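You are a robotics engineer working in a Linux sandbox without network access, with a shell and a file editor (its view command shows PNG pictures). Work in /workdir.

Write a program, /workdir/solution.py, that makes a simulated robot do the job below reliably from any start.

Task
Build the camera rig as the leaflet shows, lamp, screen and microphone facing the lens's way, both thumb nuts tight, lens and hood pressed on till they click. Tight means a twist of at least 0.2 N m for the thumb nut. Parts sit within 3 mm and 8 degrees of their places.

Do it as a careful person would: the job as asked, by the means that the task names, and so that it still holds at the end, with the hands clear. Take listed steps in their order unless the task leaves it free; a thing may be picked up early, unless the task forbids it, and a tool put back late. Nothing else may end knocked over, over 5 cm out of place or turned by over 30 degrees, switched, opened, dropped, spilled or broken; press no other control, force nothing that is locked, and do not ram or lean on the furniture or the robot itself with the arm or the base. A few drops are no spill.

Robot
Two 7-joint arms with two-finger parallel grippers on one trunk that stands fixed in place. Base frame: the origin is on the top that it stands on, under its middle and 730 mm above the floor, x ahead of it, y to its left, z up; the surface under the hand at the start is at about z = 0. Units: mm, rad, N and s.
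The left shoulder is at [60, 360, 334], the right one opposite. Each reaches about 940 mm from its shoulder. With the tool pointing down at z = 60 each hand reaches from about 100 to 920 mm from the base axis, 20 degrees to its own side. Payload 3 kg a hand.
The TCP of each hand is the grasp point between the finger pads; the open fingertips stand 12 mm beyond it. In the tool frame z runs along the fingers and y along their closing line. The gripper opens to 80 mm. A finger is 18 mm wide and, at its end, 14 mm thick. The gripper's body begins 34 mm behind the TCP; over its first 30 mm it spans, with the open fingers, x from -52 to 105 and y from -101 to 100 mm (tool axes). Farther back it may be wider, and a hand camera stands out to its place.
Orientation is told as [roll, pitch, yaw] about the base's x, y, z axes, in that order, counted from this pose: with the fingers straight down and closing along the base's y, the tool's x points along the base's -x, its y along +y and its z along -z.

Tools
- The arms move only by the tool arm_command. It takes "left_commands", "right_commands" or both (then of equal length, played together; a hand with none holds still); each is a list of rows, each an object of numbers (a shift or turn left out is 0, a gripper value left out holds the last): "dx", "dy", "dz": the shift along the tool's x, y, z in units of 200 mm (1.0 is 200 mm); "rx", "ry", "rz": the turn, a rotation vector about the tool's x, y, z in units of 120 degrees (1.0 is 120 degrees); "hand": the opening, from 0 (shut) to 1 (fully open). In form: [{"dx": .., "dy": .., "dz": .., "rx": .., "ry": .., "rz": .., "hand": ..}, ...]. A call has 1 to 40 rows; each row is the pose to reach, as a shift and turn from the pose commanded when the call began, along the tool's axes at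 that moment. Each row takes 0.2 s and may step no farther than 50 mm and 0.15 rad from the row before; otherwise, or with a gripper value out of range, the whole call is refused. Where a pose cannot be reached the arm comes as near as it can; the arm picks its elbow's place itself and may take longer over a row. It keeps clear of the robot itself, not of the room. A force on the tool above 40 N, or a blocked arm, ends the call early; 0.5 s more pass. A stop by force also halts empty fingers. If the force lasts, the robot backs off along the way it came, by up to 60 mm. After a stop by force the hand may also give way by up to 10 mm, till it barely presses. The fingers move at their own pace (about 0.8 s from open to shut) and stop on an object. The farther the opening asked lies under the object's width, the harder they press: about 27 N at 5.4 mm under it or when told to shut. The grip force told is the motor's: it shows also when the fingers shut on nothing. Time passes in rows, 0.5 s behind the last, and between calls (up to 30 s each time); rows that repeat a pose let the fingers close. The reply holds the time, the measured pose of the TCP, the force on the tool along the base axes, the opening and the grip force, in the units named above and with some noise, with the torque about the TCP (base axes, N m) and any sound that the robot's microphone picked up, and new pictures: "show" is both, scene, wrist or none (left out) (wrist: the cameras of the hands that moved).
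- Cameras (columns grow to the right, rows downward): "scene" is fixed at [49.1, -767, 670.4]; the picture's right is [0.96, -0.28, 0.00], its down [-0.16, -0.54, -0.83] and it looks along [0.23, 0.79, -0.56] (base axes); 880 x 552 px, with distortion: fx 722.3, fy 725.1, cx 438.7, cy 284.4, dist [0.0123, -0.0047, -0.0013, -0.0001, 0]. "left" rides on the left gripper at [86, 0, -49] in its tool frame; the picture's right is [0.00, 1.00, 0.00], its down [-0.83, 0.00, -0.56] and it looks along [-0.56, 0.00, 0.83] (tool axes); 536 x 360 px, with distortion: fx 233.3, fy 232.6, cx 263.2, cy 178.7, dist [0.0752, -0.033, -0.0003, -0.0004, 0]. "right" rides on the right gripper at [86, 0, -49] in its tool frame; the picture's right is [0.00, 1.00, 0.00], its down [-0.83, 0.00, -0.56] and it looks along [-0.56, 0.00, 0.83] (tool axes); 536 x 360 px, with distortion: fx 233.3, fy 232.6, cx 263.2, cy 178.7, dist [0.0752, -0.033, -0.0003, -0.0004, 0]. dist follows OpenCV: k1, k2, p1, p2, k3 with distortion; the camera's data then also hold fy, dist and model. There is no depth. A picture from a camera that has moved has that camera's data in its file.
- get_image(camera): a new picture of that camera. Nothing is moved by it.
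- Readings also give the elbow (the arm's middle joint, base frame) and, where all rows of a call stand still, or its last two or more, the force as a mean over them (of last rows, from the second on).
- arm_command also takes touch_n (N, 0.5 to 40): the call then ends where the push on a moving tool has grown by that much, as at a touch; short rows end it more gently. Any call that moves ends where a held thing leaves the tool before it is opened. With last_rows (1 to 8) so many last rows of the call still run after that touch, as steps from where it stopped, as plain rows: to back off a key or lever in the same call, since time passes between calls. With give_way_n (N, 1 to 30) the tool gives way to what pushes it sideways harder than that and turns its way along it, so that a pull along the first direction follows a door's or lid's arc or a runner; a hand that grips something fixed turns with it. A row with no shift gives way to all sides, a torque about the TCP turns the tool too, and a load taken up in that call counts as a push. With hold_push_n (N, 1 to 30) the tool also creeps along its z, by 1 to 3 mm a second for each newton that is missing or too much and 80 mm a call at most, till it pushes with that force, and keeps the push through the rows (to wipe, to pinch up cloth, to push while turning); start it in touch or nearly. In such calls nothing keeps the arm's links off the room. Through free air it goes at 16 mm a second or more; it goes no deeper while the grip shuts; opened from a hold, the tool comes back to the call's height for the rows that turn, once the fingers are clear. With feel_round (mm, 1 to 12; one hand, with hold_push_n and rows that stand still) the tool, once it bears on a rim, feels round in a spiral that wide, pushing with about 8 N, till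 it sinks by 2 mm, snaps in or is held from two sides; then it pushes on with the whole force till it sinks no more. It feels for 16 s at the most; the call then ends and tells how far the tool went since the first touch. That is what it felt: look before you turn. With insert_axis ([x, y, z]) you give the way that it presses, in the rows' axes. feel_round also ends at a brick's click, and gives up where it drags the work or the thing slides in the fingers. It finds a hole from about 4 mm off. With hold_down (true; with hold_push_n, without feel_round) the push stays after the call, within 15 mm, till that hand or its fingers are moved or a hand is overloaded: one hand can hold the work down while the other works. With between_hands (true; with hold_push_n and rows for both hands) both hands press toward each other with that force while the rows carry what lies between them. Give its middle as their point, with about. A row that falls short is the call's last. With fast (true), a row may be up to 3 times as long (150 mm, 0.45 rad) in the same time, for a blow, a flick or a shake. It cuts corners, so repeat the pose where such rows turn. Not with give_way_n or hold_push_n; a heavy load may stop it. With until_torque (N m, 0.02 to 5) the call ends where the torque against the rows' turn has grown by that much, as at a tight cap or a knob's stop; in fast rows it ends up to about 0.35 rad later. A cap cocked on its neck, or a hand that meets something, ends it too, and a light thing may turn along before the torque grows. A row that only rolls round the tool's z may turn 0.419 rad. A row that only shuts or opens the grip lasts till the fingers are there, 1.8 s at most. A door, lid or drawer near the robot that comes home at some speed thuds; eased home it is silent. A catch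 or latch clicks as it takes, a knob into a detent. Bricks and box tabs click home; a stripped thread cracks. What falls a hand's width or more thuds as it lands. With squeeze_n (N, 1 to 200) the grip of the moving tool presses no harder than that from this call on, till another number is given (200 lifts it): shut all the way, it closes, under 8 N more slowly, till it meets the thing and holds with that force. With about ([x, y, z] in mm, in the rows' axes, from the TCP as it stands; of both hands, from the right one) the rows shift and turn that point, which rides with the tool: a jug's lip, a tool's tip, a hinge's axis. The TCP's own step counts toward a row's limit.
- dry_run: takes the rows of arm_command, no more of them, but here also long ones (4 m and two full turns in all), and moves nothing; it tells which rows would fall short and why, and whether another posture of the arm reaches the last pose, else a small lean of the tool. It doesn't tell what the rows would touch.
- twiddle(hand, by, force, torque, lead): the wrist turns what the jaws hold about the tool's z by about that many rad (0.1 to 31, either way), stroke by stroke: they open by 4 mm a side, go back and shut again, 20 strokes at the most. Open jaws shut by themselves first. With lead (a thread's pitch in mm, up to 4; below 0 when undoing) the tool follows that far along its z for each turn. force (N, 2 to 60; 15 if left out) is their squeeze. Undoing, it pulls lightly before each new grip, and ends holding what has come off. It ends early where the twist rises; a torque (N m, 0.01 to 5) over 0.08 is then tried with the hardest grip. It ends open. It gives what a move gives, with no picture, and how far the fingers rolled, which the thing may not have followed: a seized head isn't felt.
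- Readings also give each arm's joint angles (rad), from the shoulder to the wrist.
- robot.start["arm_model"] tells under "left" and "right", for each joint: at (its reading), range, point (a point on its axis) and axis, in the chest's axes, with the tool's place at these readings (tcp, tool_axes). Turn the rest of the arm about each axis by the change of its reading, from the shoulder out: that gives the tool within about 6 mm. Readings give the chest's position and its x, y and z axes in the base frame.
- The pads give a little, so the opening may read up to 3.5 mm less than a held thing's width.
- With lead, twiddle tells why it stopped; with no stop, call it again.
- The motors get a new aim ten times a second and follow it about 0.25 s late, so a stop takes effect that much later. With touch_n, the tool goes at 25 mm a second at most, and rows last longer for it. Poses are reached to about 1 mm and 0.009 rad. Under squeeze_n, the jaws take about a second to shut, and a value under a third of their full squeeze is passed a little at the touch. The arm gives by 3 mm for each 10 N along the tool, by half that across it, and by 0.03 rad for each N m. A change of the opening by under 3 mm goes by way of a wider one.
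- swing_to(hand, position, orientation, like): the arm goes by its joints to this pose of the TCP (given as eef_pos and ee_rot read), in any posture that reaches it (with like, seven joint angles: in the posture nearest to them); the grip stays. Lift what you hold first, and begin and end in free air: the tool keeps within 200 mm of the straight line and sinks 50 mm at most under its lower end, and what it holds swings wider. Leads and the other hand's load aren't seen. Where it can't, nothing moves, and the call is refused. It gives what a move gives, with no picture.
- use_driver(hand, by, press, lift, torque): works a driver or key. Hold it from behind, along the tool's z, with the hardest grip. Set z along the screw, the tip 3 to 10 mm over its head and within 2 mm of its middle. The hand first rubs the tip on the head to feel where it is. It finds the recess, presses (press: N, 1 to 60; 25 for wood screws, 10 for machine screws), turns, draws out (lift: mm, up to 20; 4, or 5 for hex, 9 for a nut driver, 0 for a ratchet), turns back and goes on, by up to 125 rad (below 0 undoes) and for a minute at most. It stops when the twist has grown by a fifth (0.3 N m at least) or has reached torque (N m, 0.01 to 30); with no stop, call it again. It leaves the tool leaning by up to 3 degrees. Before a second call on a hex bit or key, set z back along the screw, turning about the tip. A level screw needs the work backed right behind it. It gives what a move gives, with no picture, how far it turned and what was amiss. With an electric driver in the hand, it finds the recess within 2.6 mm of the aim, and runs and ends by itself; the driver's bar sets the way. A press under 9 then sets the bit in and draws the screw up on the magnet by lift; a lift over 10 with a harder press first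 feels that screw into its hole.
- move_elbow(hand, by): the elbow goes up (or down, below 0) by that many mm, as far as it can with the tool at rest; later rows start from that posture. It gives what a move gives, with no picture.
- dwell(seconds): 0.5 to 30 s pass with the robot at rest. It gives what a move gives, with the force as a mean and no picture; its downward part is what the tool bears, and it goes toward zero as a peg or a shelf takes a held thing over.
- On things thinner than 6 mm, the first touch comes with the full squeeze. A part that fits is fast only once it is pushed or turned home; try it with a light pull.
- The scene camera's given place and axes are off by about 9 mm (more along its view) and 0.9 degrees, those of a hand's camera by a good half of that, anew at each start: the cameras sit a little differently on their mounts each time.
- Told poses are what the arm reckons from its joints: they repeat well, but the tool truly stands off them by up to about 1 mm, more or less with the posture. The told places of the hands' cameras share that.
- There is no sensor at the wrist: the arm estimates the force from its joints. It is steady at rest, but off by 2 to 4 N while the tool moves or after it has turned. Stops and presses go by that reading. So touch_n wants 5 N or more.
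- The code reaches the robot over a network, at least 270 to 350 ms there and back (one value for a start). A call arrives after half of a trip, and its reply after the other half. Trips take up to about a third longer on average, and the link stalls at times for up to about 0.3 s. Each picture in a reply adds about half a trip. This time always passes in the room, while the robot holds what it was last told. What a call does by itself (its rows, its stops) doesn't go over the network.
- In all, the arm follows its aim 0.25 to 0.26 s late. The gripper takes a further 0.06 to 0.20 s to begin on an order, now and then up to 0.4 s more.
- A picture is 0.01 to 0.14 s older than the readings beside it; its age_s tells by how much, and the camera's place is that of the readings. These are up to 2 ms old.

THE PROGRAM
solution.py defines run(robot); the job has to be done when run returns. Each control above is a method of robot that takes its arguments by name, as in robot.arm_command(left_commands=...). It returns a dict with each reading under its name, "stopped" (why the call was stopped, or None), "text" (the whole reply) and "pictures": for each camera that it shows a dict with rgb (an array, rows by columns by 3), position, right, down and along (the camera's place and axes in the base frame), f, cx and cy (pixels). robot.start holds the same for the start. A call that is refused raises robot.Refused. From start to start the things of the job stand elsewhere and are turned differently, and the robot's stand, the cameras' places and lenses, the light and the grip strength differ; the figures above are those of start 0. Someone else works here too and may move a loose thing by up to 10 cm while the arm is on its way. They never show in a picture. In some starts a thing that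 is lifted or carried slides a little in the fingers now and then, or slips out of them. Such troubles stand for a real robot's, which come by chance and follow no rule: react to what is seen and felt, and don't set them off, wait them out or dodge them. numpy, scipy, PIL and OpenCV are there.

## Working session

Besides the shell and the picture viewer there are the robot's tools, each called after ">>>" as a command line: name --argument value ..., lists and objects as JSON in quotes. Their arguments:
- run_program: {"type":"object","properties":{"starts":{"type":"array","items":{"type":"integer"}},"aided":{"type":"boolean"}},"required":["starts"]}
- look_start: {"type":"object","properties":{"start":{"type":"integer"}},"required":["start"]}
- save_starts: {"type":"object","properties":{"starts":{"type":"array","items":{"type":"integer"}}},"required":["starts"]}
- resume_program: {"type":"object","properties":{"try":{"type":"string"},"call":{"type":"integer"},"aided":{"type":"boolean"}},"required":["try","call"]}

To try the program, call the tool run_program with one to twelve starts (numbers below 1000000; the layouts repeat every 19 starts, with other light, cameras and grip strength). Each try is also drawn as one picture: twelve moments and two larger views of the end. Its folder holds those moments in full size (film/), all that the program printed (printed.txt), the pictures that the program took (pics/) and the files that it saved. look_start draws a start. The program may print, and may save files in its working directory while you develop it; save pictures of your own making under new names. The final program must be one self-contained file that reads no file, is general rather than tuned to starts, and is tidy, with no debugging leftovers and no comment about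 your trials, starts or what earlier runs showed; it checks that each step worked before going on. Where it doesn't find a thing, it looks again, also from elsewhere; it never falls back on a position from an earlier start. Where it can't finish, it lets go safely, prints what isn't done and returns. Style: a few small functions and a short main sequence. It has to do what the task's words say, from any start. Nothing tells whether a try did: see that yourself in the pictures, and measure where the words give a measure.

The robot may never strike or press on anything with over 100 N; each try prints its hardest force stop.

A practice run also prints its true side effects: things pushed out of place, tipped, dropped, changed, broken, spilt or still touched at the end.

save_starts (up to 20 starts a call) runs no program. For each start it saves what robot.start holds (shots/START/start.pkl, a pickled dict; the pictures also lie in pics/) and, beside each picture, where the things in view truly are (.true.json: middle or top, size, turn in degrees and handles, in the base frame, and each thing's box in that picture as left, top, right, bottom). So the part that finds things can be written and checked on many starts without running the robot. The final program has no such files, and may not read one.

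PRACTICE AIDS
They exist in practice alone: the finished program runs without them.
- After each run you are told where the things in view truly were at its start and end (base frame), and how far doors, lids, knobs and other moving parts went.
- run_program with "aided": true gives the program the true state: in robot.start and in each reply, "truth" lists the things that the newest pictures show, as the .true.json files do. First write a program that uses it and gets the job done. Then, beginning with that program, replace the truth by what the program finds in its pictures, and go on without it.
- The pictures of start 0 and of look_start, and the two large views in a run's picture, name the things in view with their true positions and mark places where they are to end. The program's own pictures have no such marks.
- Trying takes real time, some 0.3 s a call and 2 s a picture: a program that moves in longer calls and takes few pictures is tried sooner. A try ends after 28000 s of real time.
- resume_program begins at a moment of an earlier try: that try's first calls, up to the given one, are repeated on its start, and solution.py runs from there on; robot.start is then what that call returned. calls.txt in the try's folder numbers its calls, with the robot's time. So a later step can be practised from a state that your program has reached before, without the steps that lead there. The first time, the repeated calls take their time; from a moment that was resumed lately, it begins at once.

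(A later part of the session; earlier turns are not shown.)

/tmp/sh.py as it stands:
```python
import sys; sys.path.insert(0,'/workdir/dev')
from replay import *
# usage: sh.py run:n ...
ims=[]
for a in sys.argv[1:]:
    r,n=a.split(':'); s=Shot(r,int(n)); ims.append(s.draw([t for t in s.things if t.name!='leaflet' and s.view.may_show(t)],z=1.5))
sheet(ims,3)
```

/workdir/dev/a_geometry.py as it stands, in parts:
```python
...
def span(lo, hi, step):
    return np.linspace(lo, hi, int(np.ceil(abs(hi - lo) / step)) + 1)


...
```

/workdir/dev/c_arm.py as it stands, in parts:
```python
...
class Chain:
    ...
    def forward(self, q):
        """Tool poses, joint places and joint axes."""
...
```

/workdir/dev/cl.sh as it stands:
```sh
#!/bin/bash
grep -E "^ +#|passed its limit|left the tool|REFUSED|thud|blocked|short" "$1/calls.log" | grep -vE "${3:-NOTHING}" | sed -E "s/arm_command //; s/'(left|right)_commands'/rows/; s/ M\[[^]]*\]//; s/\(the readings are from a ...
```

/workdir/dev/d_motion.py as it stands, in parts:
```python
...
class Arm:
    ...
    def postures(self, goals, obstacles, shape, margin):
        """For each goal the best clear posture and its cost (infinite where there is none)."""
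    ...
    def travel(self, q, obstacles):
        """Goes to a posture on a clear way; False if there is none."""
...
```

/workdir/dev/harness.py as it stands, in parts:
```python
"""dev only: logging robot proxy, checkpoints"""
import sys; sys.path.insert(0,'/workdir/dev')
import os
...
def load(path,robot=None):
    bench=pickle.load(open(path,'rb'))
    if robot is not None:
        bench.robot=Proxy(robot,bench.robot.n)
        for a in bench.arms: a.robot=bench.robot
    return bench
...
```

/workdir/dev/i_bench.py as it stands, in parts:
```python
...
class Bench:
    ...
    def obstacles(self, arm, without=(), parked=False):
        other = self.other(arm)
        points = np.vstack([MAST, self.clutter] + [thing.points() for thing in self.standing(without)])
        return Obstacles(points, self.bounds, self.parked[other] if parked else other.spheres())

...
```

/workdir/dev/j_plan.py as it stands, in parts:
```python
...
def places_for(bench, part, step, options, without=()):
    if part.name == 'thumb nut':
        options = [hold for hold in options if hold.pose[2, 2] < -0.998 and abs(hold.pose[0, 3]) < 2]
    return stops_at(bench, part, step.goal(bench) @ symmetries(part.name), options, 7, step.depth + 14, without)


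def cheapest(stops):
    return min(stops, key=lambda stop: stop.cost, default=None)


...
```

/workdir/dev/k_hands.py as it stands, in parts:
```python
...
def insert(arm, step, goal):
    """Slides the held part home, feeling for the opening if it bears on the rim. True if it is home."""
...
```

```bash
cd /workdir; grep -E "^ *(245|246|247|248)[ :.]" runs/016_start1/calls.txt | cut -c1-300; head -c 600 runs/016_start1/calls.txt; echo; grep -E "^(24[3-9]|250) " runs/016_start1/calls.log | cut -c1-170; for n in 245 247 248; do grep -A20 -E "^--- $n$" runs/016_start1/texts.log | grep -E "right_(joint|ee_rot)"; done; echo;  grep -E "^(39[3-7]) " runs/016_start10/calls.log | cut -c1-170; grep -A20 -E "^--- 396$" runs/016_start10/texts.log | grep -E "left_(joint|ee_rot)"; ls runs/016_start10/ck* | tail -3; python3 -c "
import pickle; d=pickle.load(open('shots/1/start.pkl','rb')); print(d['arm_model']['left']['range'])"; dev/cl.sh runs/016_start14 230 "# (rig|opening|push [0-9]|off|grip|close|seated)" | tail -22
```

```text
245 489.4 s swing_to
246 491.7 s swing_to
247 492.0 s get_image
248 493.8 s arm_command
1 1.1 s arm_command
2 3.0 s arm_command
3 5.0 s swing_to
4 7.2 s swing_to
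5 7.6 s get_image
6 9.5 s swing_to
7 9.9 s get_image
8 11.9 s swing_to
9 12.3 s get_image
10 14.4 s swing_to
11 14.8 s get_image
12 17.6 s swing_to
13 17.9 s get_image
14 20.4 s swing_to
15 20.8 s get_image
16 24.1 s swing_to
17 24.4 s get_image
18 27.2 s swing_to
19 27.6 s get_image
20 30.0 s swing_to
21 30.4 s get_image
22 32.6 s swing_to
23 32.9 s get_image
24 36.5 s swing_to
25 38.7 s swing_to
26 39.0 s get_image
27 41.4 s swing_to
28 41.8 s get_image
29 43.7 s swing_to
30 44.1 s get_image
31 46.0 s swing_to
32 46.4 
243 t485 arm_command {'right_commands': 3, 'touch_n': 9} -> [ 395.8 -147.4  207.2] F[ 0.1 -0.1  0.9] M[ 0.06 -0.07  0.01] o27.4 g30.2 stopped in row 3 (right hand): the f
244 t487 arm_command {'right_commands': 2} -> [ 396.1 -147.1  224.3] F[-0.2  0.1 -0.7] M[ 0.04 -0.09 -0.06] o27.4 g29.2  
245 t489 swing_to {'hand': 'right', 'position': [396.18, -147.23, 364.33]} -> [ 396.2 -147.1  364.2] F[-0.9  0.1 -1.6] M[ 0.05 -0.18 -0.13] o27.4 g30.2  
246 swing_to {'hand': 'right', 'position': [396.36, -146.42, 363.83]} REFUSED it found no way there; nothing moved
247 t492 swing_to {'hand': 'right', 'position': [396.36, -146.42, 223.83]} -> [ 396.5 -146.7  223.9] F[0.4 0.4 0.1] M[-0.09  0.08  0.01] o27.4 g29.7  
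248 get_image {'camera': 'right'}
249 t494 arm_command {'right_commands': 1} -> [ 396.7 -146.7  215.2] F[-0.2  0.8 -0.8] M[-0.1  -0.02 -0.04] o27.4 g30.3  
250 t495 arm_command {'right_commands': 3, 'touch_n': 9} -> [ 396.3 -147.6  207.2] F[-0.7 -1.   5.5] M[-0.01  0.05 -0.04] o27.2 g30.8  
right_ee_rot: [0.002, 0.002, 1.333]
right_joint angles: [0.559, -0.483, 0.005, 2.473, 0.002, 1.154, -0.77]
right_ee_rot: [0.002, 0.002, 1.333]
right_joint angles: [0.553, -0.279, 0.012, 2.686, 0.005, 0.738, -0.771]

393 t1063 arm_command {'left_commands': 12, 'touch_n': 9} -> [ 260.7 -185.3   43.1] F[ 0.2 -1.4 -0.6] M[0.05 0.23 0.02] o69.7 g0.0  
394 t1065 arm_command {'left_commands': 1} -> [ 260.4 -185.1   43.2] F[ 0.6 -1.4  0. ] M[ 0.1   0.24 -0.02] o55.8 g34.0  
395 t1066 arm_command {'left_commands': 3} -> [ 260.  -184.9   66.6] F[ 0.   0.6 -0.4] M[-0.31  0.17 -0.1 ] o55.8 g34.0  
396 t1069 swing_to {'hand': 'left', 'position': [261.15, -184.77, 126.87]} -> [ 261.3 -184.5  127.2] F[-0.5  0.2 -0.1] M[-0.16  0.2  -0.18] o55.8 g33.7  
397 swing_to {'hand': 'left', 'position': [291.33, -46.12, 387.87]} REFUSED it found no way there; nothing moved
left_ee_rot: [0.003, 0.417, 2.473]
left_joint angles: [0.991, 0.367, 0.178, 2.248, -1.028, 0.29, -1.703]
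runs/016_start10/ck_0370_hover.pkl
runs/016_start10/ck_0376_13.pkl
runs/016_start10/ck_0405_end.pkl
[[-2.86234, 2.86234], [-1.72788, 1.72788], [-2.86234, 2.86234], [0.10472, 3.03687], [-2.86234, 2.86234], [-0.57596, 3.12414], [-3.64774, 2.07694]]
!!!!! the right arm does not get through: stopped : the force on the tool passed its limit at 40 N 
push -7 [-0.9 0.2 1.2 0.1 0 -0.1] TOUCH 
===== pick battery right w30 tilt 36 cost 0.6
push -7 [-0.2 0.3 1.5 0.1 -0.1 0.2] TOUCH 
===== pick side grip left w27.8 tilt -0 cost 0.4
push -7 [0.6 -0.4 0.6 -0.1 0 0.2] TOUCH 
===== pick side grip left w27.8 tilt -0 cost 0.3
push -7 [-0.1 -0.2 0.5 0 -0.1 0.1] TOUCH 
===== pick bridge bar left w36 tilt -0 cost 1.0
push -7 [-0.1 -0.4 0.9 0.1 -0.3 0 ] TOUCH 
===== pick thumb nut left w27 tilt -0 cost 0.8
!!!!! the thumb nut has slid in the fingers
put down [-0.1 0.2 -2.5 0.3 -0.1 0.2]
===== pick thumb nut left w27 tilt -0 cost 0.8
on rod [0.1 0.5 7.8 -0.2 0.1 0 ]
twiddled [0.2 0.2 5 -0.2 0.2 -60.2] 16.75 None
twiddled [0.6 -0.2 2.6 -1 0.5 -60.4] 15.71 None
twiddled [-0.1 0.6 2.3 -0.5 1.2 75.2] 7.03 the twist at the wrist rose to the torque asked for
!!!!! the thumb nut is not where it was
look again thumb nut 0.16 [424.13 -317.05 0 ]
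look again thumb nut 0.41 [397.97 -459.04 0 ]
look again thumb nut 0.40 [251.34 -569.77 0 ]
```

```bash
cd /workdir; python3 /tmp/sh.py 016_start10:60 016_start10:66 016_start10:72 016_start1:136 016_start1:142 016_start1:145 016_start1:148 016_start1:179 016_start1:186
```

```text
(no output)
```

View /workdir/v/a.png

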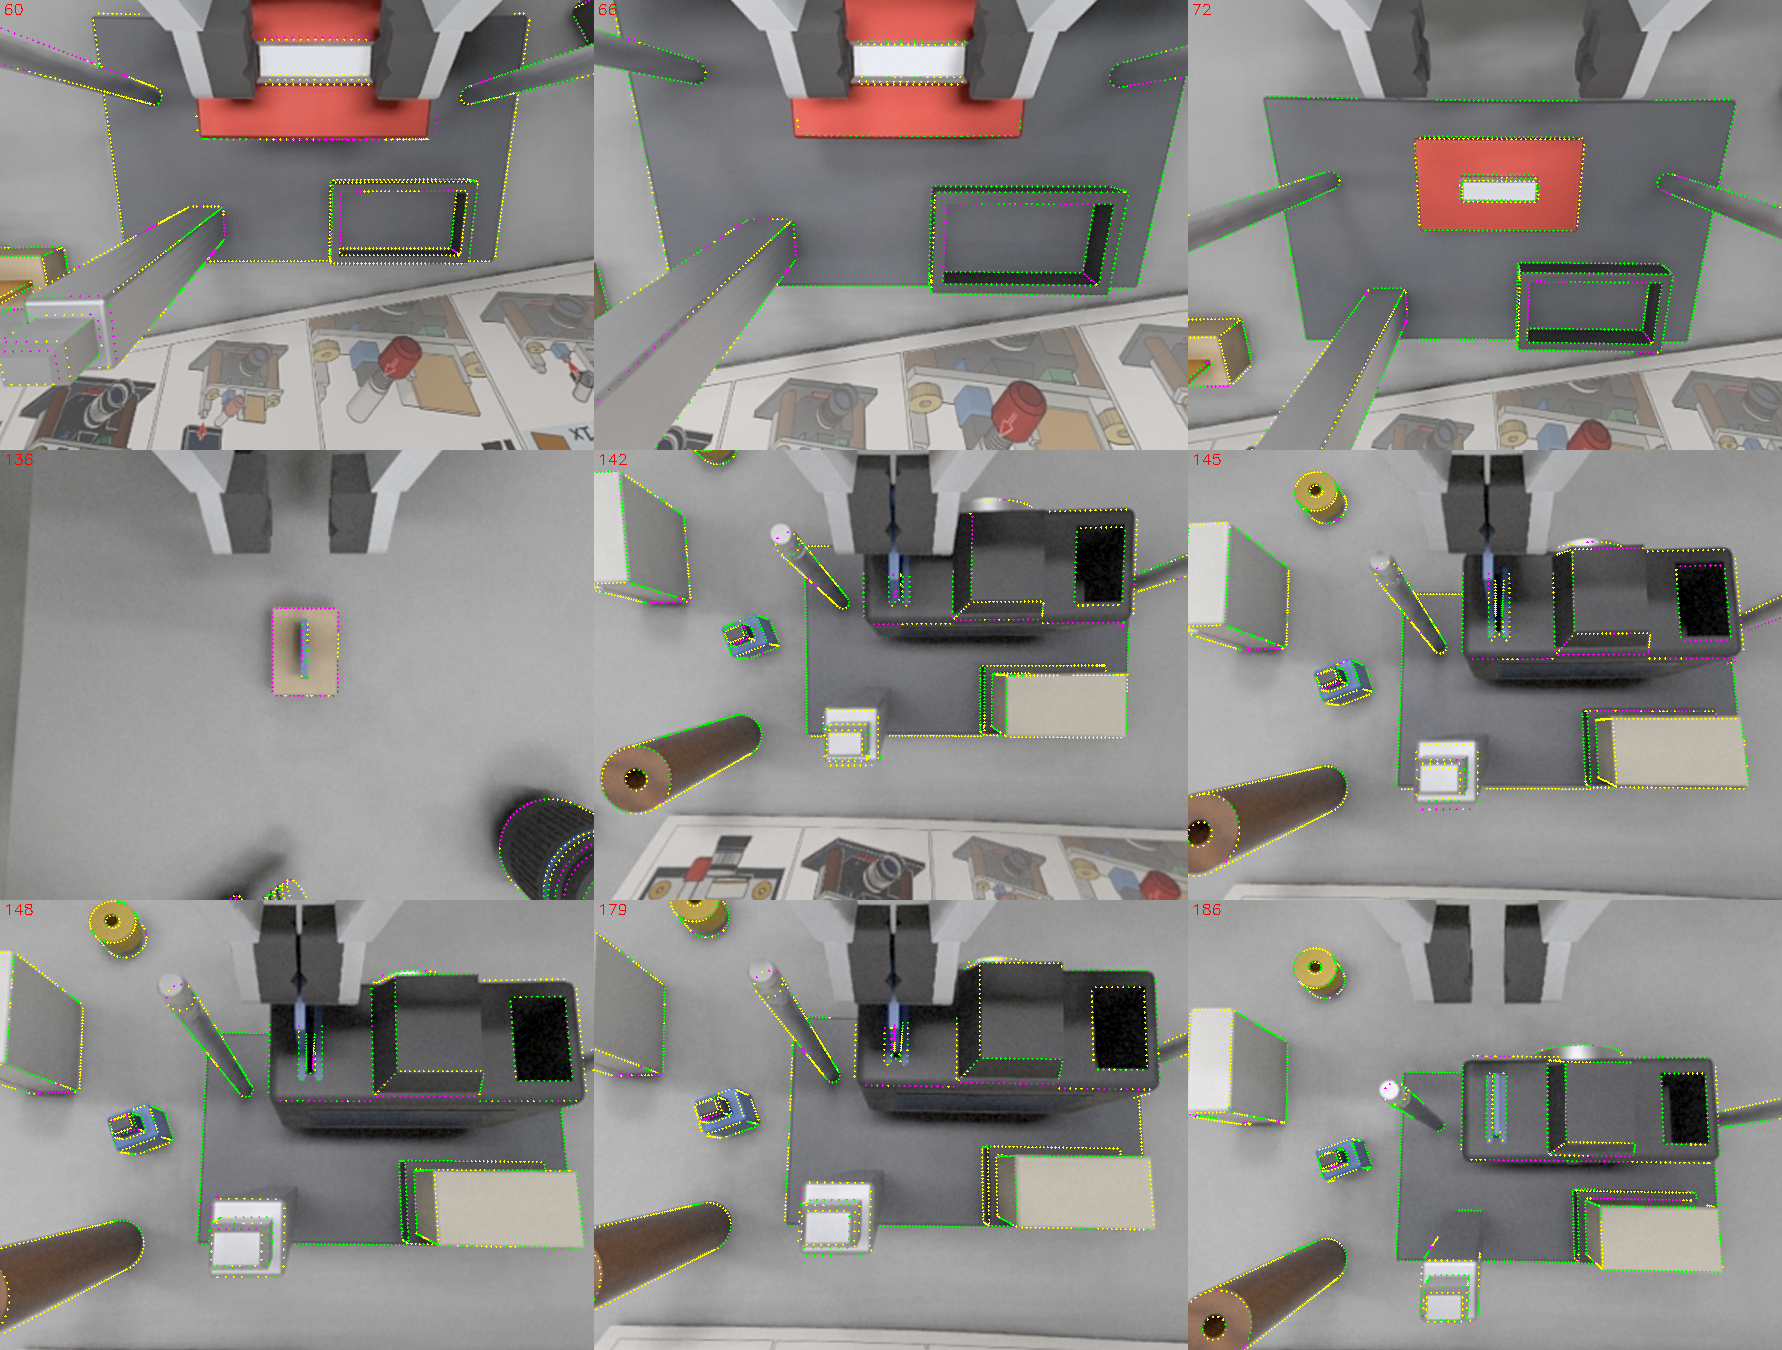

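```bash
cd /workdir
grep -B8 -A2 "passed its limit" runs/016_start14/calls.log | head -12 | cut -c1-250
cat > /tmp/s1.py <<'E'
import sys; sys.path.insert(0,'/workdir/dev')
from harness import *
from m_main import *
b=load('/workdir/runs/016_start10/ck_0405_end.pkl'); arm=b.arms[0]; arm.shunned=[]
arm.q=np.array([0.991, 0.367, 0.178, 2.248, -1.028, 0.29, -1.703]); arm.pose=arm.chain.forward(arm.q[None])[0][0]
stop=cheapest(places_for(b,arm.held,STEPS[13],[arm.hold])); print(stop.postures)
arm.swing=lambda q:print('swing',q,arm.chain.forward(q[None])[0][0][:3,3]) or W.append(q)
W=[arm.q]; arm.travel(stop.postures[2],b.obstacles(arm))
for a,c in zip(W,W[1:]):
    T=arm.chain.forward(a+span(0,1,.1)[:,None]*(c-a))[0]; print(T[:,:3,3].round().tolist(), np.degrees(np.arccos(-T[:,2,2])).round())
E
python3 /tmp/s1.py
```

```text
116 t218 arm_command {'right_commands': 1} -> [540.6 257.4  68.1] F[-3.8  6.2 -3.5] M[-0.35 -0.21 -0.54] o15.9 g0.1  
117 get_image {'camera': 'right'}
      # close-up memory card [0.88] [ 0.18 -1.2   0.41]
118 t222 arm_command {'right_commands': 12, 'touch_n': 9} -> [588.1 258.3  39.7] F[-2.6  0.1 -0.3] M[ 0.15 -0.17 -0.14] o15.9 g0.0  
119 t223 arm_command {'right_commands': 1} -> [588.5 258.1  40.1] F[-2.8 -0.5  0. ] M[ 0.19 -0.18 -0.09] o1.6 g23.8  
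      # opening 1.60 2.20
120 t224 arm_command {'right_commands': 3} -> [588.2 258.2  72.4] F[-0.6  0.3 -2.1] M[ 0.02 -0.24 -0.31] o1.6 g24.0  
121 t227 swing_to {'hand': 'right', 'position': [587.78, 259.01, 312.49]} -> [588.7 258.6 312.7] F[-1.4 -0.1 -2.4] M[ 0.1  -0.26 -0.13] o1.6 g24.1  
122 t230 swing_to {'hand': 'right', 'position': [417.16, -152.12, 205.83]} -> [505.6 -81.7 184. ] F[ 2.5 -5.8  3.8] M[ 0.54 -0.01 -0.68] o1.6 g23.8 stopped (right hand): the force on the tool passed its limit at 40 N (the readings are from after the 
      # !!!!! the right arm does not get through: stopped (right hand): the force on the tool passed its limit at 40 N (the readings are from after the stop); the commanded pose is now the measured one
123 t234 swing_to {'hand': 'right', 'position': [417.16, -152.12, 205.83]} -> [ 417.5 -152.2  206.3] F[  8.3 -12.1   6.3] M[0.06 0.2  0.49] o1.6 g24.3  {'stops so far': '1, the hardest at 40 N'}
124 t235 swing_to {'hand': 'right', 'position': [417.16, -152.12, 145.83]} -> [ 417.4 -151.6  145.7] F[  7.7 -13.8   6.5] M[0.09 0.11 0.45] o1.6 g24.2  {'stops so far': '1, the hardest at 40 N'}
[[ 0.8   0.4  -0.01  1.96  0.24  1.16  0.41]
 [ 0.79  0.37 -0.02  1.85  0.22  1.29  0.42]
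 [ 0.8   0.35 -0.01  1.95  0.23  1.22  0.42]]
swing [ 0.9  -0.08  0.04  1.99  0.26  1.57  0.64] [291.33 -46.12 387.87]
swing [ 0.8   0.35 -0.01  1.95  0.23  1.22  0.42] [411.33 -46.12 187.87]
[[261.0, -184.0, 127.0], [301.0, -176.0, 152.0], [332.0, -162.0, 177.0], [355.0, -144.0, 201.0], [368.0, -124.0, 225.0], [372.0, -105.0, 249.0], [368.0, -87.0, 272.0], [356.0, -72.0, 297.0], [339.0, -61.0, 324.0], [317.0, -52.0, 354.0], [291.0, -46.0, 388.0]] [24. 24. 24. 22. 20. 17. 13. 11. 13. 17. 24.]
[[291.0, -46.0, 388.0], [305.0, -50.0, 370.0], [319.0, -53.0, 351.0], [332.0, -56.0, 332.0], [344.0, -57.0, 313.0], [357.0, -57.0, 293.0], [369.0, -57.0, 272.0], [380.0, -56.0, 252.0], [391.0, -53.0, 231.0], [402.0, -50.0, 209.0], [411.0, -46.0, 188.0]] [24. 24. 24. 24. 24. 24. 24. 24. 24. 24. 24.]
```

```bash
cd /workdir; ls; wc -l dev/*.py; cat solution.py
```

```text
dev
pics
runs
shots
solution.py
start0
v
    85 dev/a_geometry.py
   128 dev/b_shapes.py
    37 dev/base0.py
    99 dev/c_arm.py
    14 dev/crop.py
   191 dev/d_motion.py
    94 dev/devlib.py
   302 dev/e_vision.py
     4 dev/exp1.py
    57 dev/f_parts.py
    71 dev/g_survey.py
   167 dev/h_find.py
    57 dev/harness.py
   146 dev/i_bench.py
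   184 dev/j_plan.py
   259 dev/k_hands.py
    31 dev/kin0.py
   100 dev/l_steps.py
    76 dev/m_main.py
    55 dev/model9.py
    29 dev/replay.py
    36 dev/simplan.py
    26 dev/survey0.py
    15 dev/top.py
    47 dev/tour.py
    55 dev/vis0.py
  2365 total
import sys; sys.path.insert(0,'/workdir/dev')
from harness import *
from m_main import *
RESUME[0]=None
```

```bash
cd /workdir/dev; cat a_geometry.py b_shapes.py c_arm.py
```

```text
import copy
import itertools

from harness import log, snapshot, save, begin  # dev
import cv2
import numpy as np
from scipy import ndimage
from scipy.optimize import least_squares
from scipy.spatial import cKDTree
from scipy.spatial.transform import Rotation

# ---------------------------------------------------------------- poses (4 x 4, mm)

X, Y, Z = np.eye(3)
RNG = np.random.default_rng(0)


class Trouble(Exception):
    """Something went wrong; another try may do better."""


class Slid(Trouble):
    """A held part has slid in the fingers."""


class Stuck(Trouble):
    """No way to go on is seen."""


def frame(p=(0, 0, 0), R=np.eye(3)):
    T = np.eye(4)
    T[:3, :3], T[:3, 3] = R, p
    return T


def shift(x=0.0, y=0.0, z=0.0):
    return frame((x, y, z))


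def turn(axis, degrees):
    return frame(R=Rotation.from_rotvec(np.radians(degrees) * axis).as_matrix())


def nudge(v):
    """Pose from a shift (mm) and a rotation vector (degrees)."""
    return frame(v[:3], Rotation.from_rotvec(np.radians(v[3:])).as_matrix())


def inv(T):
    return np.linalg.inv(T)


def apply(T, points):
    return points @ np.swapaxes(T[..., :3, :3], -1, -2) + (T[:3, 3] if T.ndim == 2 else T[..., None, :3, 3])


def moved(T, offset):
    T = T.copy()
    T[..., :3, 3] += offset
    return T


def unit(v):
    return v / np.maximum(np.linalg.norm(v, axis=-1, keepdims=True), 1e-9)


def gap(A, B):
    """Shift (mm) and rotation vector (degrees) from A to B in A's axes."""
    D = inv(A) @ B
    return np.r_[D[:3, 3], np.degrees(Rotation.from_matrix(D[:3, :3]).as_rotvec())]


def heading(T):
    return np.degrees(np.arctan2(T[1, 0], T[0, 0]))


def span(lo, hi, step):
    return np.linspace(lo, hi, int(np.ceil(abs(hi - lo) / step)) + 1)


def grid(*axes):
    return np.stack(np.meshgrid(*axes, indexing='ij'), -1).reshape(-1, len(axes))


TOOL_DOWN = turn(Y, 180)
from a_geometry import *
# ---------------------------------------------------------------- shapes made of blocks and cylinders

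# Colours as seen beside the grey table, which counts as (1, 1, 1).
PALETTE = dict(table=(.92, .92, .92), black=(.35, .35, .37), hole=(.15, .15, .16), slate=(.47, .48, .52), steel=(1.25, 1.25, 1.28),
               white=(1.38, 1.37, 1.35), beige=(1.25, 1.19, 1.05), wood=(1.0, .82, .61), gold=(1.2, 1.0, .5), amber=(1.45, .88, .32),
               red=(.98, .36, .32), brown=(.67, .5, .43), green=(.45, .84, .58), blue=(.43, .6, .96), screen=(.44, .5, .63),
               glass=(.07, .09, .2), leds=(1.3, 1.2, 1.0), vents=(.8, .8, .82), open=(.6, .6, .6))
COLOURS = np.array(list(PALETTE.values()), np.float32)
UNSURE = [list(PALETTE).index(name) for name in ('steel', 'open')]
EDGE_STEP = 2.0


class Solid:
    """A block (narrower at the top by taper) or an upright cylinder, with softened edges."""

    def __init__(self, place, half, colour, soft, taper=0.0, is_round=False):
        self.place, self.half, self.soft, self.taper, self.is_round = place, np.array(half, float), soft, taper, is_round
        self.colour = list(PALETTE).index(colour)
        slope = taper / (2 * half[2])
        self.normals = unit(np.array([X + slope * Z, -X + slope * Z, Y + slope * Z, -Y + slope * Z, Z, -Z]))
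        self.depths = (self.normals * (np.array([X, -X, Y, -Y, Z, -Z]) * self.corner(np.array([1, 1, 0])) + [0, 0, 1] * np.array([[0]] * 4 + [[1], [-1]]) * half[2])).sum(1)
        rim = self.ring(half[0], 8) if is_round else grid((-1, 1), (-1, 1), (0,))
        self.hull = apply(place, self.corner(np.vstack([rim + Z, rim - Z])))

    def corner(self, signs):
        """Points given by shares (-1 to 1) of the half sizes."""
        return signs * (self.half - self.taper * (signs[..., 2:] + 1) / 2 * [1, 1, 0])

    def ring(self, radius, step):
        angle = np.linspace(0, 2 * np.pi, max(12, int(2 * np.pi * radius / step)), endpoint=False)
        return np.c_[np.cos(angle), np.sin(angle), 0 * angle]

    def edges(self):
        """Rows of: centre of the softened edge, tangent, the two face normals, radius, side (of a cylinder's outline)."""
        rows = []

        def add(points, tangent, a, b, radius, side=0):
            one = np.ones((len(points), 1))
            core = points - (not side) * radius * (a + b) / (1 + (one * a * b).sum(1, keepdims=True))
            R = self.place[:3, :3].T
            rows.append(np.c_[apply(self.place, core), one * tangent @ R, one * a @ R, one * b @ R, one * radius, one * side])

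        def shares(length):
            count = int(max(length - 2 * self.soft - 1, 0) / EDGE_STEP + 0.5)
            return ((np.arange(count) + 0.5) / max(count, 1) * 2 - 1)[:, None] * (1 - (2 * self.soft + 1) / length)

        if self.is_round:
            out = self.ring(self.half[0], EDGE_STEP)
            for sign in (1, -1):
                add(out * self.half[0] + sign * self.half[2] * Z, np.cross(Z, out), out, sign * Z, self.soft)
                add(shares(2 * self.half[2]) * self.half[2] * Z, Z, X, Y, self.half[0], sign)
        else:
            faces = np.array([X, -X, Y, -Y, Z, -Z])
            for i, j in itertools.combinations(range(6), 2):
                along = np.abs(np.cross(faces[i], faces[j]))
                if along.any():
                    points = self.corner(faces[i] + faces[j] + shares(2 * self.half @ along) * along)
                    add(points, unit(np.cross(self.normals[i], self.normals[j])), self.normals[i], self.normals[j], self.soft)
        return np.vstack(rows)

    def skin(self, step):
        """Rows of: surface point, normal, colour."""
        if self.is_round:
            radius, _, height = self.half
            out = self.ring(radius, step)
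            sheets = [(out * radius + z * Z, out) for z in span(-height, height, step)]
            sheets += [(self.ring(r, step) * r + sign * height * Z, sign * Z) for r in span(0.5, radius - 0.5, step) for sign in (1, -1)]
        else:
            sheets = [(self.corner(grid(*[span(-1, 1, step / self.half[k]) if k != i // 2 else [1 - 2 * (i % 2)] for k in range(3)])), normal)
                      for i, normal in enumerate(self.normals)]
        return np.vstack([np.c_[apply(self.place, p), np.broadcast_to(n, p.shape) @ self.place[:3, :3].T, np.full(len(p), self.colour)]
                          for p, n in sheets])

    def depth(self, points):
        """About how far the points are outside (below 0: inside)."""
        p = apply(inv(self.place), points)
        flat = (p @ self.normals.T - self.depths).max(-1)
        return np.maximum(flat, np.hypot(p[..., 0], p[..., 1]) - self.half[0]) if self.is_round else flat


def block(x, y, z, colour, soft=0.3, taper=0.0):
    """A block from its extents, each (low, high) or a half width."""
    lo, hi = np.array([(-e, e) if np.isscalar(e) else e for e in (x, y, z)], float).T
    return Solid(shift(*(lo + hi) / 2), (hi - lo) / 2, colour, soft, taper)


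def cylinder(radius, z, colour, soft=0.2, at=np.eye(4)):
    return Solid(at @ shift(z=sum(z) / 2), (radius, radius, (z[1] - z[0]) / 2), colour, soft, is_round=True)


class Shape:
    """A rigid thing: its solids, their edges and points on its surface."""

    def __init__(self, *solids, step=3.0):
        self.solids = solids
        self.edges = np.vstack([s.edges() for s in solids])
        self.main_edges = np.vstack([s.edges() for s in solids if s.half.min() > 1 or s is solids[0]])
        self.local = np.array([inv(s.place) for s in solids])
        self.normals, self.depths = np.array([s.normals for s in solids]), np.array([s.depths for s in solids])
        self.radii = np.array([s.half[0] if s.is_round else 1e4 for s in solids])
        self.colours = np.array([s.colour for s in solids])
        skin = np.vstack([s.skin(step) for s in solids])
        self.skin = skin[self.depth(skin[:, :3] + 0.05 * skin[:, 3:6]) > 0]
        self.points = self.skin[:, :3]
        self.centre = (self.points.min(0) + self.points.max(0)) / 2
        self.radius = np.linalg.norm(self.points - self.centre, axis=1).max()

    def depth(self, points):
        return np.min([s.depth(points) for s in self.solids], 0)

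    def cast(self, origin, rays):
        """Where rays (origin + t * ray) first meet the shape: t (or infinity), the colour and the normal."""
        o = self.local[:, :3, :3] @ origin + self.local[:, :3, 3]
        d = rays @ self.local[:, :3, :3].transpose(0, 2, 1)
        rate = self.normals @ d.transpose(0, 2, 1) + 1e-12
        t = (self.depths - (self.normals @ o[..., None])[..., 0])[..., None] / rate
        entries = np.where(rate < 0, t, -np.inf)
        a, b = d[..., 0] ** 2 + d[..., 1] ** 2 + 1e-12, d[..., 0] * o[:, None, 0] + d[..., 1] * o[:, None, 1]
        square = b * b - a * (o[:, 0] ** 2 + o[:, 1] ** 2 - self.radii ** 2)[:, None]
        root = np.sqrt(np.abs(square))
        wall = (-b - root) / a
        enter, leave = np.maximum(entries.max(1), wall), np.minimum(np.where(rate > 0, t, np.inf).min(1), (root - b) / a)
        enter[(square < 0) | (enter > leave) | (enter < 0)] = np.inf
        k, n = enter.argmin(0), np.arange(len(rays))
        normal = np.where((enter[k, n] == wall[k, n])[:, None], unit((o[k] + wall[k, n, None] * d[k, n]) * [1, 1, 0]),
                          self.normals[k, entries[k, :, n].argmax(1)])
        return enter[k, n], self.colours[k], (normal[:, None] @ self.local[k, :3, :3])[:, 0]
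from a_geometry import *
# ---------------------------------------------------------------- the arm's shape and kinematics


def balls(xs, ys, zs, radius):
    centres = grid(np.atleast_1d(xs), np.atleast_1d(ys), np.atleast_1d(zs))
    return np.c_[centres, np.full(len(centres), radius)]


HAND_BALLS = np.vstack([
    balls((-10, 10), span(-94, 94, 10), -42, 8.5), balls(0, span(-84, 84, 14), (-56, -74), 20),
    balls(0, span(-82, 82, 16), -96, 24), balls(0, 0, (-95, -110), 36), balls(0, 0, (-135, -165), 50),
    balls(0, (-50, -72, -92), -118, 14), balls(45, 45, -135, 32),
    balls(-41, (-7, 7), (-53, -63, -73), 13.5), balls(92, 0, -63, 22),
    *[balls(x, 0, -92 + 0.44 * (x - 30), 8) for x in span(30, 80, 8)]])
FINGER_BALLS = np.vstack([
    balls((-6, 0, 6), (3.5, 10.5), (8.5, 3, -3), 3.7), balls((-5, 0, 5), 13, -10, 5),
    balls((-5, 5), 16, -17, 6.5), balls((-4, 4), 19, (-25, -32), 8)])


def hand_balls(opening):
    """Spheres (x, y, z, radius) that cover the gripper, in the tool frame."""
    finger = FINGER_BALLS + [0, opening / 2, 0, 0]
    return np.vstack([HAND_BALLS, finger, finger * [1, -1, 1, 1]])


class Chain:
    """Forward and inverse kinematics of one arm, for many postures at once."""

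    def __init__(self, start, side):
        model = start['arm_model'][side]
        chest = frame(start['chest position'], np.array(start['chest axes']).T)
        self.at, self.limits = np.array(model['at']), np.array(model['range'])
        self.points = apply(chest, np.array(model['point']))
        self.axes = unit(np.array(model['axis']) @ chest[:3, :3].T)
        self.tool = chest @ frame(model['tcp'], Rotation.from_matrix(np.array(model['tool_axes']).T).as_matrix())
        self.cross = np.array([np.cross(np.eye(3), axis) for axis in self.axes])

    def forward(self, q):
        """Tool poses, joint places and joint axes."""
        R, t, places, axes = np.eye(3)[None].repeat(len(q), 0), np.zeros((len(q), 3)), [], []
        for point, axis, K, angle in zip(self.points, self.axes, self.cross, (q - self.at).T[..., None, None]):
            places.append(R @ point + t)
            axes.append(R @ axis)
            R = R @ (np.eye(3) + np.sin(angle) * K + (1 - np.cos(angle)) * (K @ K))
            t = places[-1] - R @ point
        T = np.eye(4)[None].repeat(len(q), 0)
        T[:, :3, :3], T[:, :3, 3] = R, t
        return T @ self.tool, np.stack(places, 1), np.stack(axes, 1)

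    def slack(self, q):
        return np.minimum(q - self.limits[:, 0], self.limits[:, 1] - q).min(-1)

    def solve(self, goals, q, rounds=12, relax=0.0):
        """Postures near q for the goals, and whether they reach; relax draws them off the joint limits."""
        middle, half = self.limits.mean(1), np.ptp(self.limits, axis=1) / 2
        for left in range(rounds, -1, -1):
            T, places, axes = self.forward(q)
            twist = Rotation.from_matrix(goals[..., :3, :3] @ T[:, :3, :3].transpose(0, 2, 1)).as_rotvec()
            error = np.c_[(goals[..., :3, 3] - T[:, :3, 3]) / 300, twist]
            if not left:
                return q, np.linalg.norm(error, axis=1) < 0.003
            Jt = np.concatenate([np.cross(axes, T[:, None, :3, 3] - places) / 300, axes], 2)
            J = Jt.transpose(0, 2, 1)
            u = (q - middle) / half
            pull = -relax * (left > 3) * (u ** 7 + [0, 0, 0.4, 0, 0.1, 0, 0] * u)
            rest = error[..., None] - J @ pull[..., None]
            step = (Jt @ np.linalg.solve(J @ Jt + 1e-3 * np.eye(6), rest))[..., 0] + pull
            step /= np.maximum(1, np.abs(step).max(1) / 0.5)[:, None]
            q = np.clip(q + step, self.limits[:, 0] + 0.03, self.limits[:, 1] - 0.03)

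    def seeds(self, goals):
        """Elbow-up postures that face the goals: three elbow leans and two wrist turns for each."""
        out = goals[:, :3, 3] - 150 * goals[:, :3, 2] - self.points[0]
        bearing, sign = np.arctan2(out[:, 1], out[:, 0]), self.axes[0, 2]
        yaw = np.arctan2(-goals[:, 0, 1], goals[:, 1, 1])
        roll = (sign * (bearing - yaw) + 0.785 + np.pi) % (2 * np.pi) - np.pi - 0.785
        rolls = (np.clip(roll, -3.4, 1.8), np.clip(roll - 2 * np.pi * np.sign(roll + 0.785), -3.4, 1.8))
        one = np.ones(len(goals))
        return np.stack([np.stack([sign * bearing - lean, -0.2 * one, lean * one, 2.3 * one, 0 * one, one, r], 1)
                         for lean in (0, -0.8, 0.8) for r in rolls], 1)

    def link_balls(self, q):
        """Tool poses and spheres that cover the shoulder, upper arm, forearm and wrist."""
        T, P, A = self.forward(q)
        along = unit(P[:, 5] - P[:, 3])
        down = T[:, :3, 2]
        wrist = P[:, 6] - 107 * down
        spheres = [(P[:, 1] + s * A[:, 1], 66) for s in (-74, 0, 74)]
        spheres += [(P[:, 1] + s * (P[:, 2] - P[:, 1]), 68) for s in (0.3, 0.55, 0.8)]
        spheres += [(P[:, 3] + s * A[:, 3], 66) for s in (-55, 0, 55)]
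        spheres += [(P[:, 5] - s * np.sign((along * A[:, 4]).sum(1))[:, None] * A[:, 4], 66) for s in (300, 235, 170)]
        spheres += [(P[:, 5] - s * along + t * A[:, 5], 60) for s in (0, 85) for t in (-65, 0, 65)]
        spheres += [(wrist, 56), (wrist - 40 * down, 52)]
        return T, np.stack([np.c_[c, np.full(len(q), r)] for c, r in spheres], 1)

    def trunk_balls(self):
        x, y, _ = self.points[0]
        return np.vstack([balls(x, y, (25, 70), 80), balls(x, y, (120, 160, 200), 66), balls(x, y, 260, 90), balls((x - 90, x - 45), (y - 40, y + 40), 25, 66)])
```

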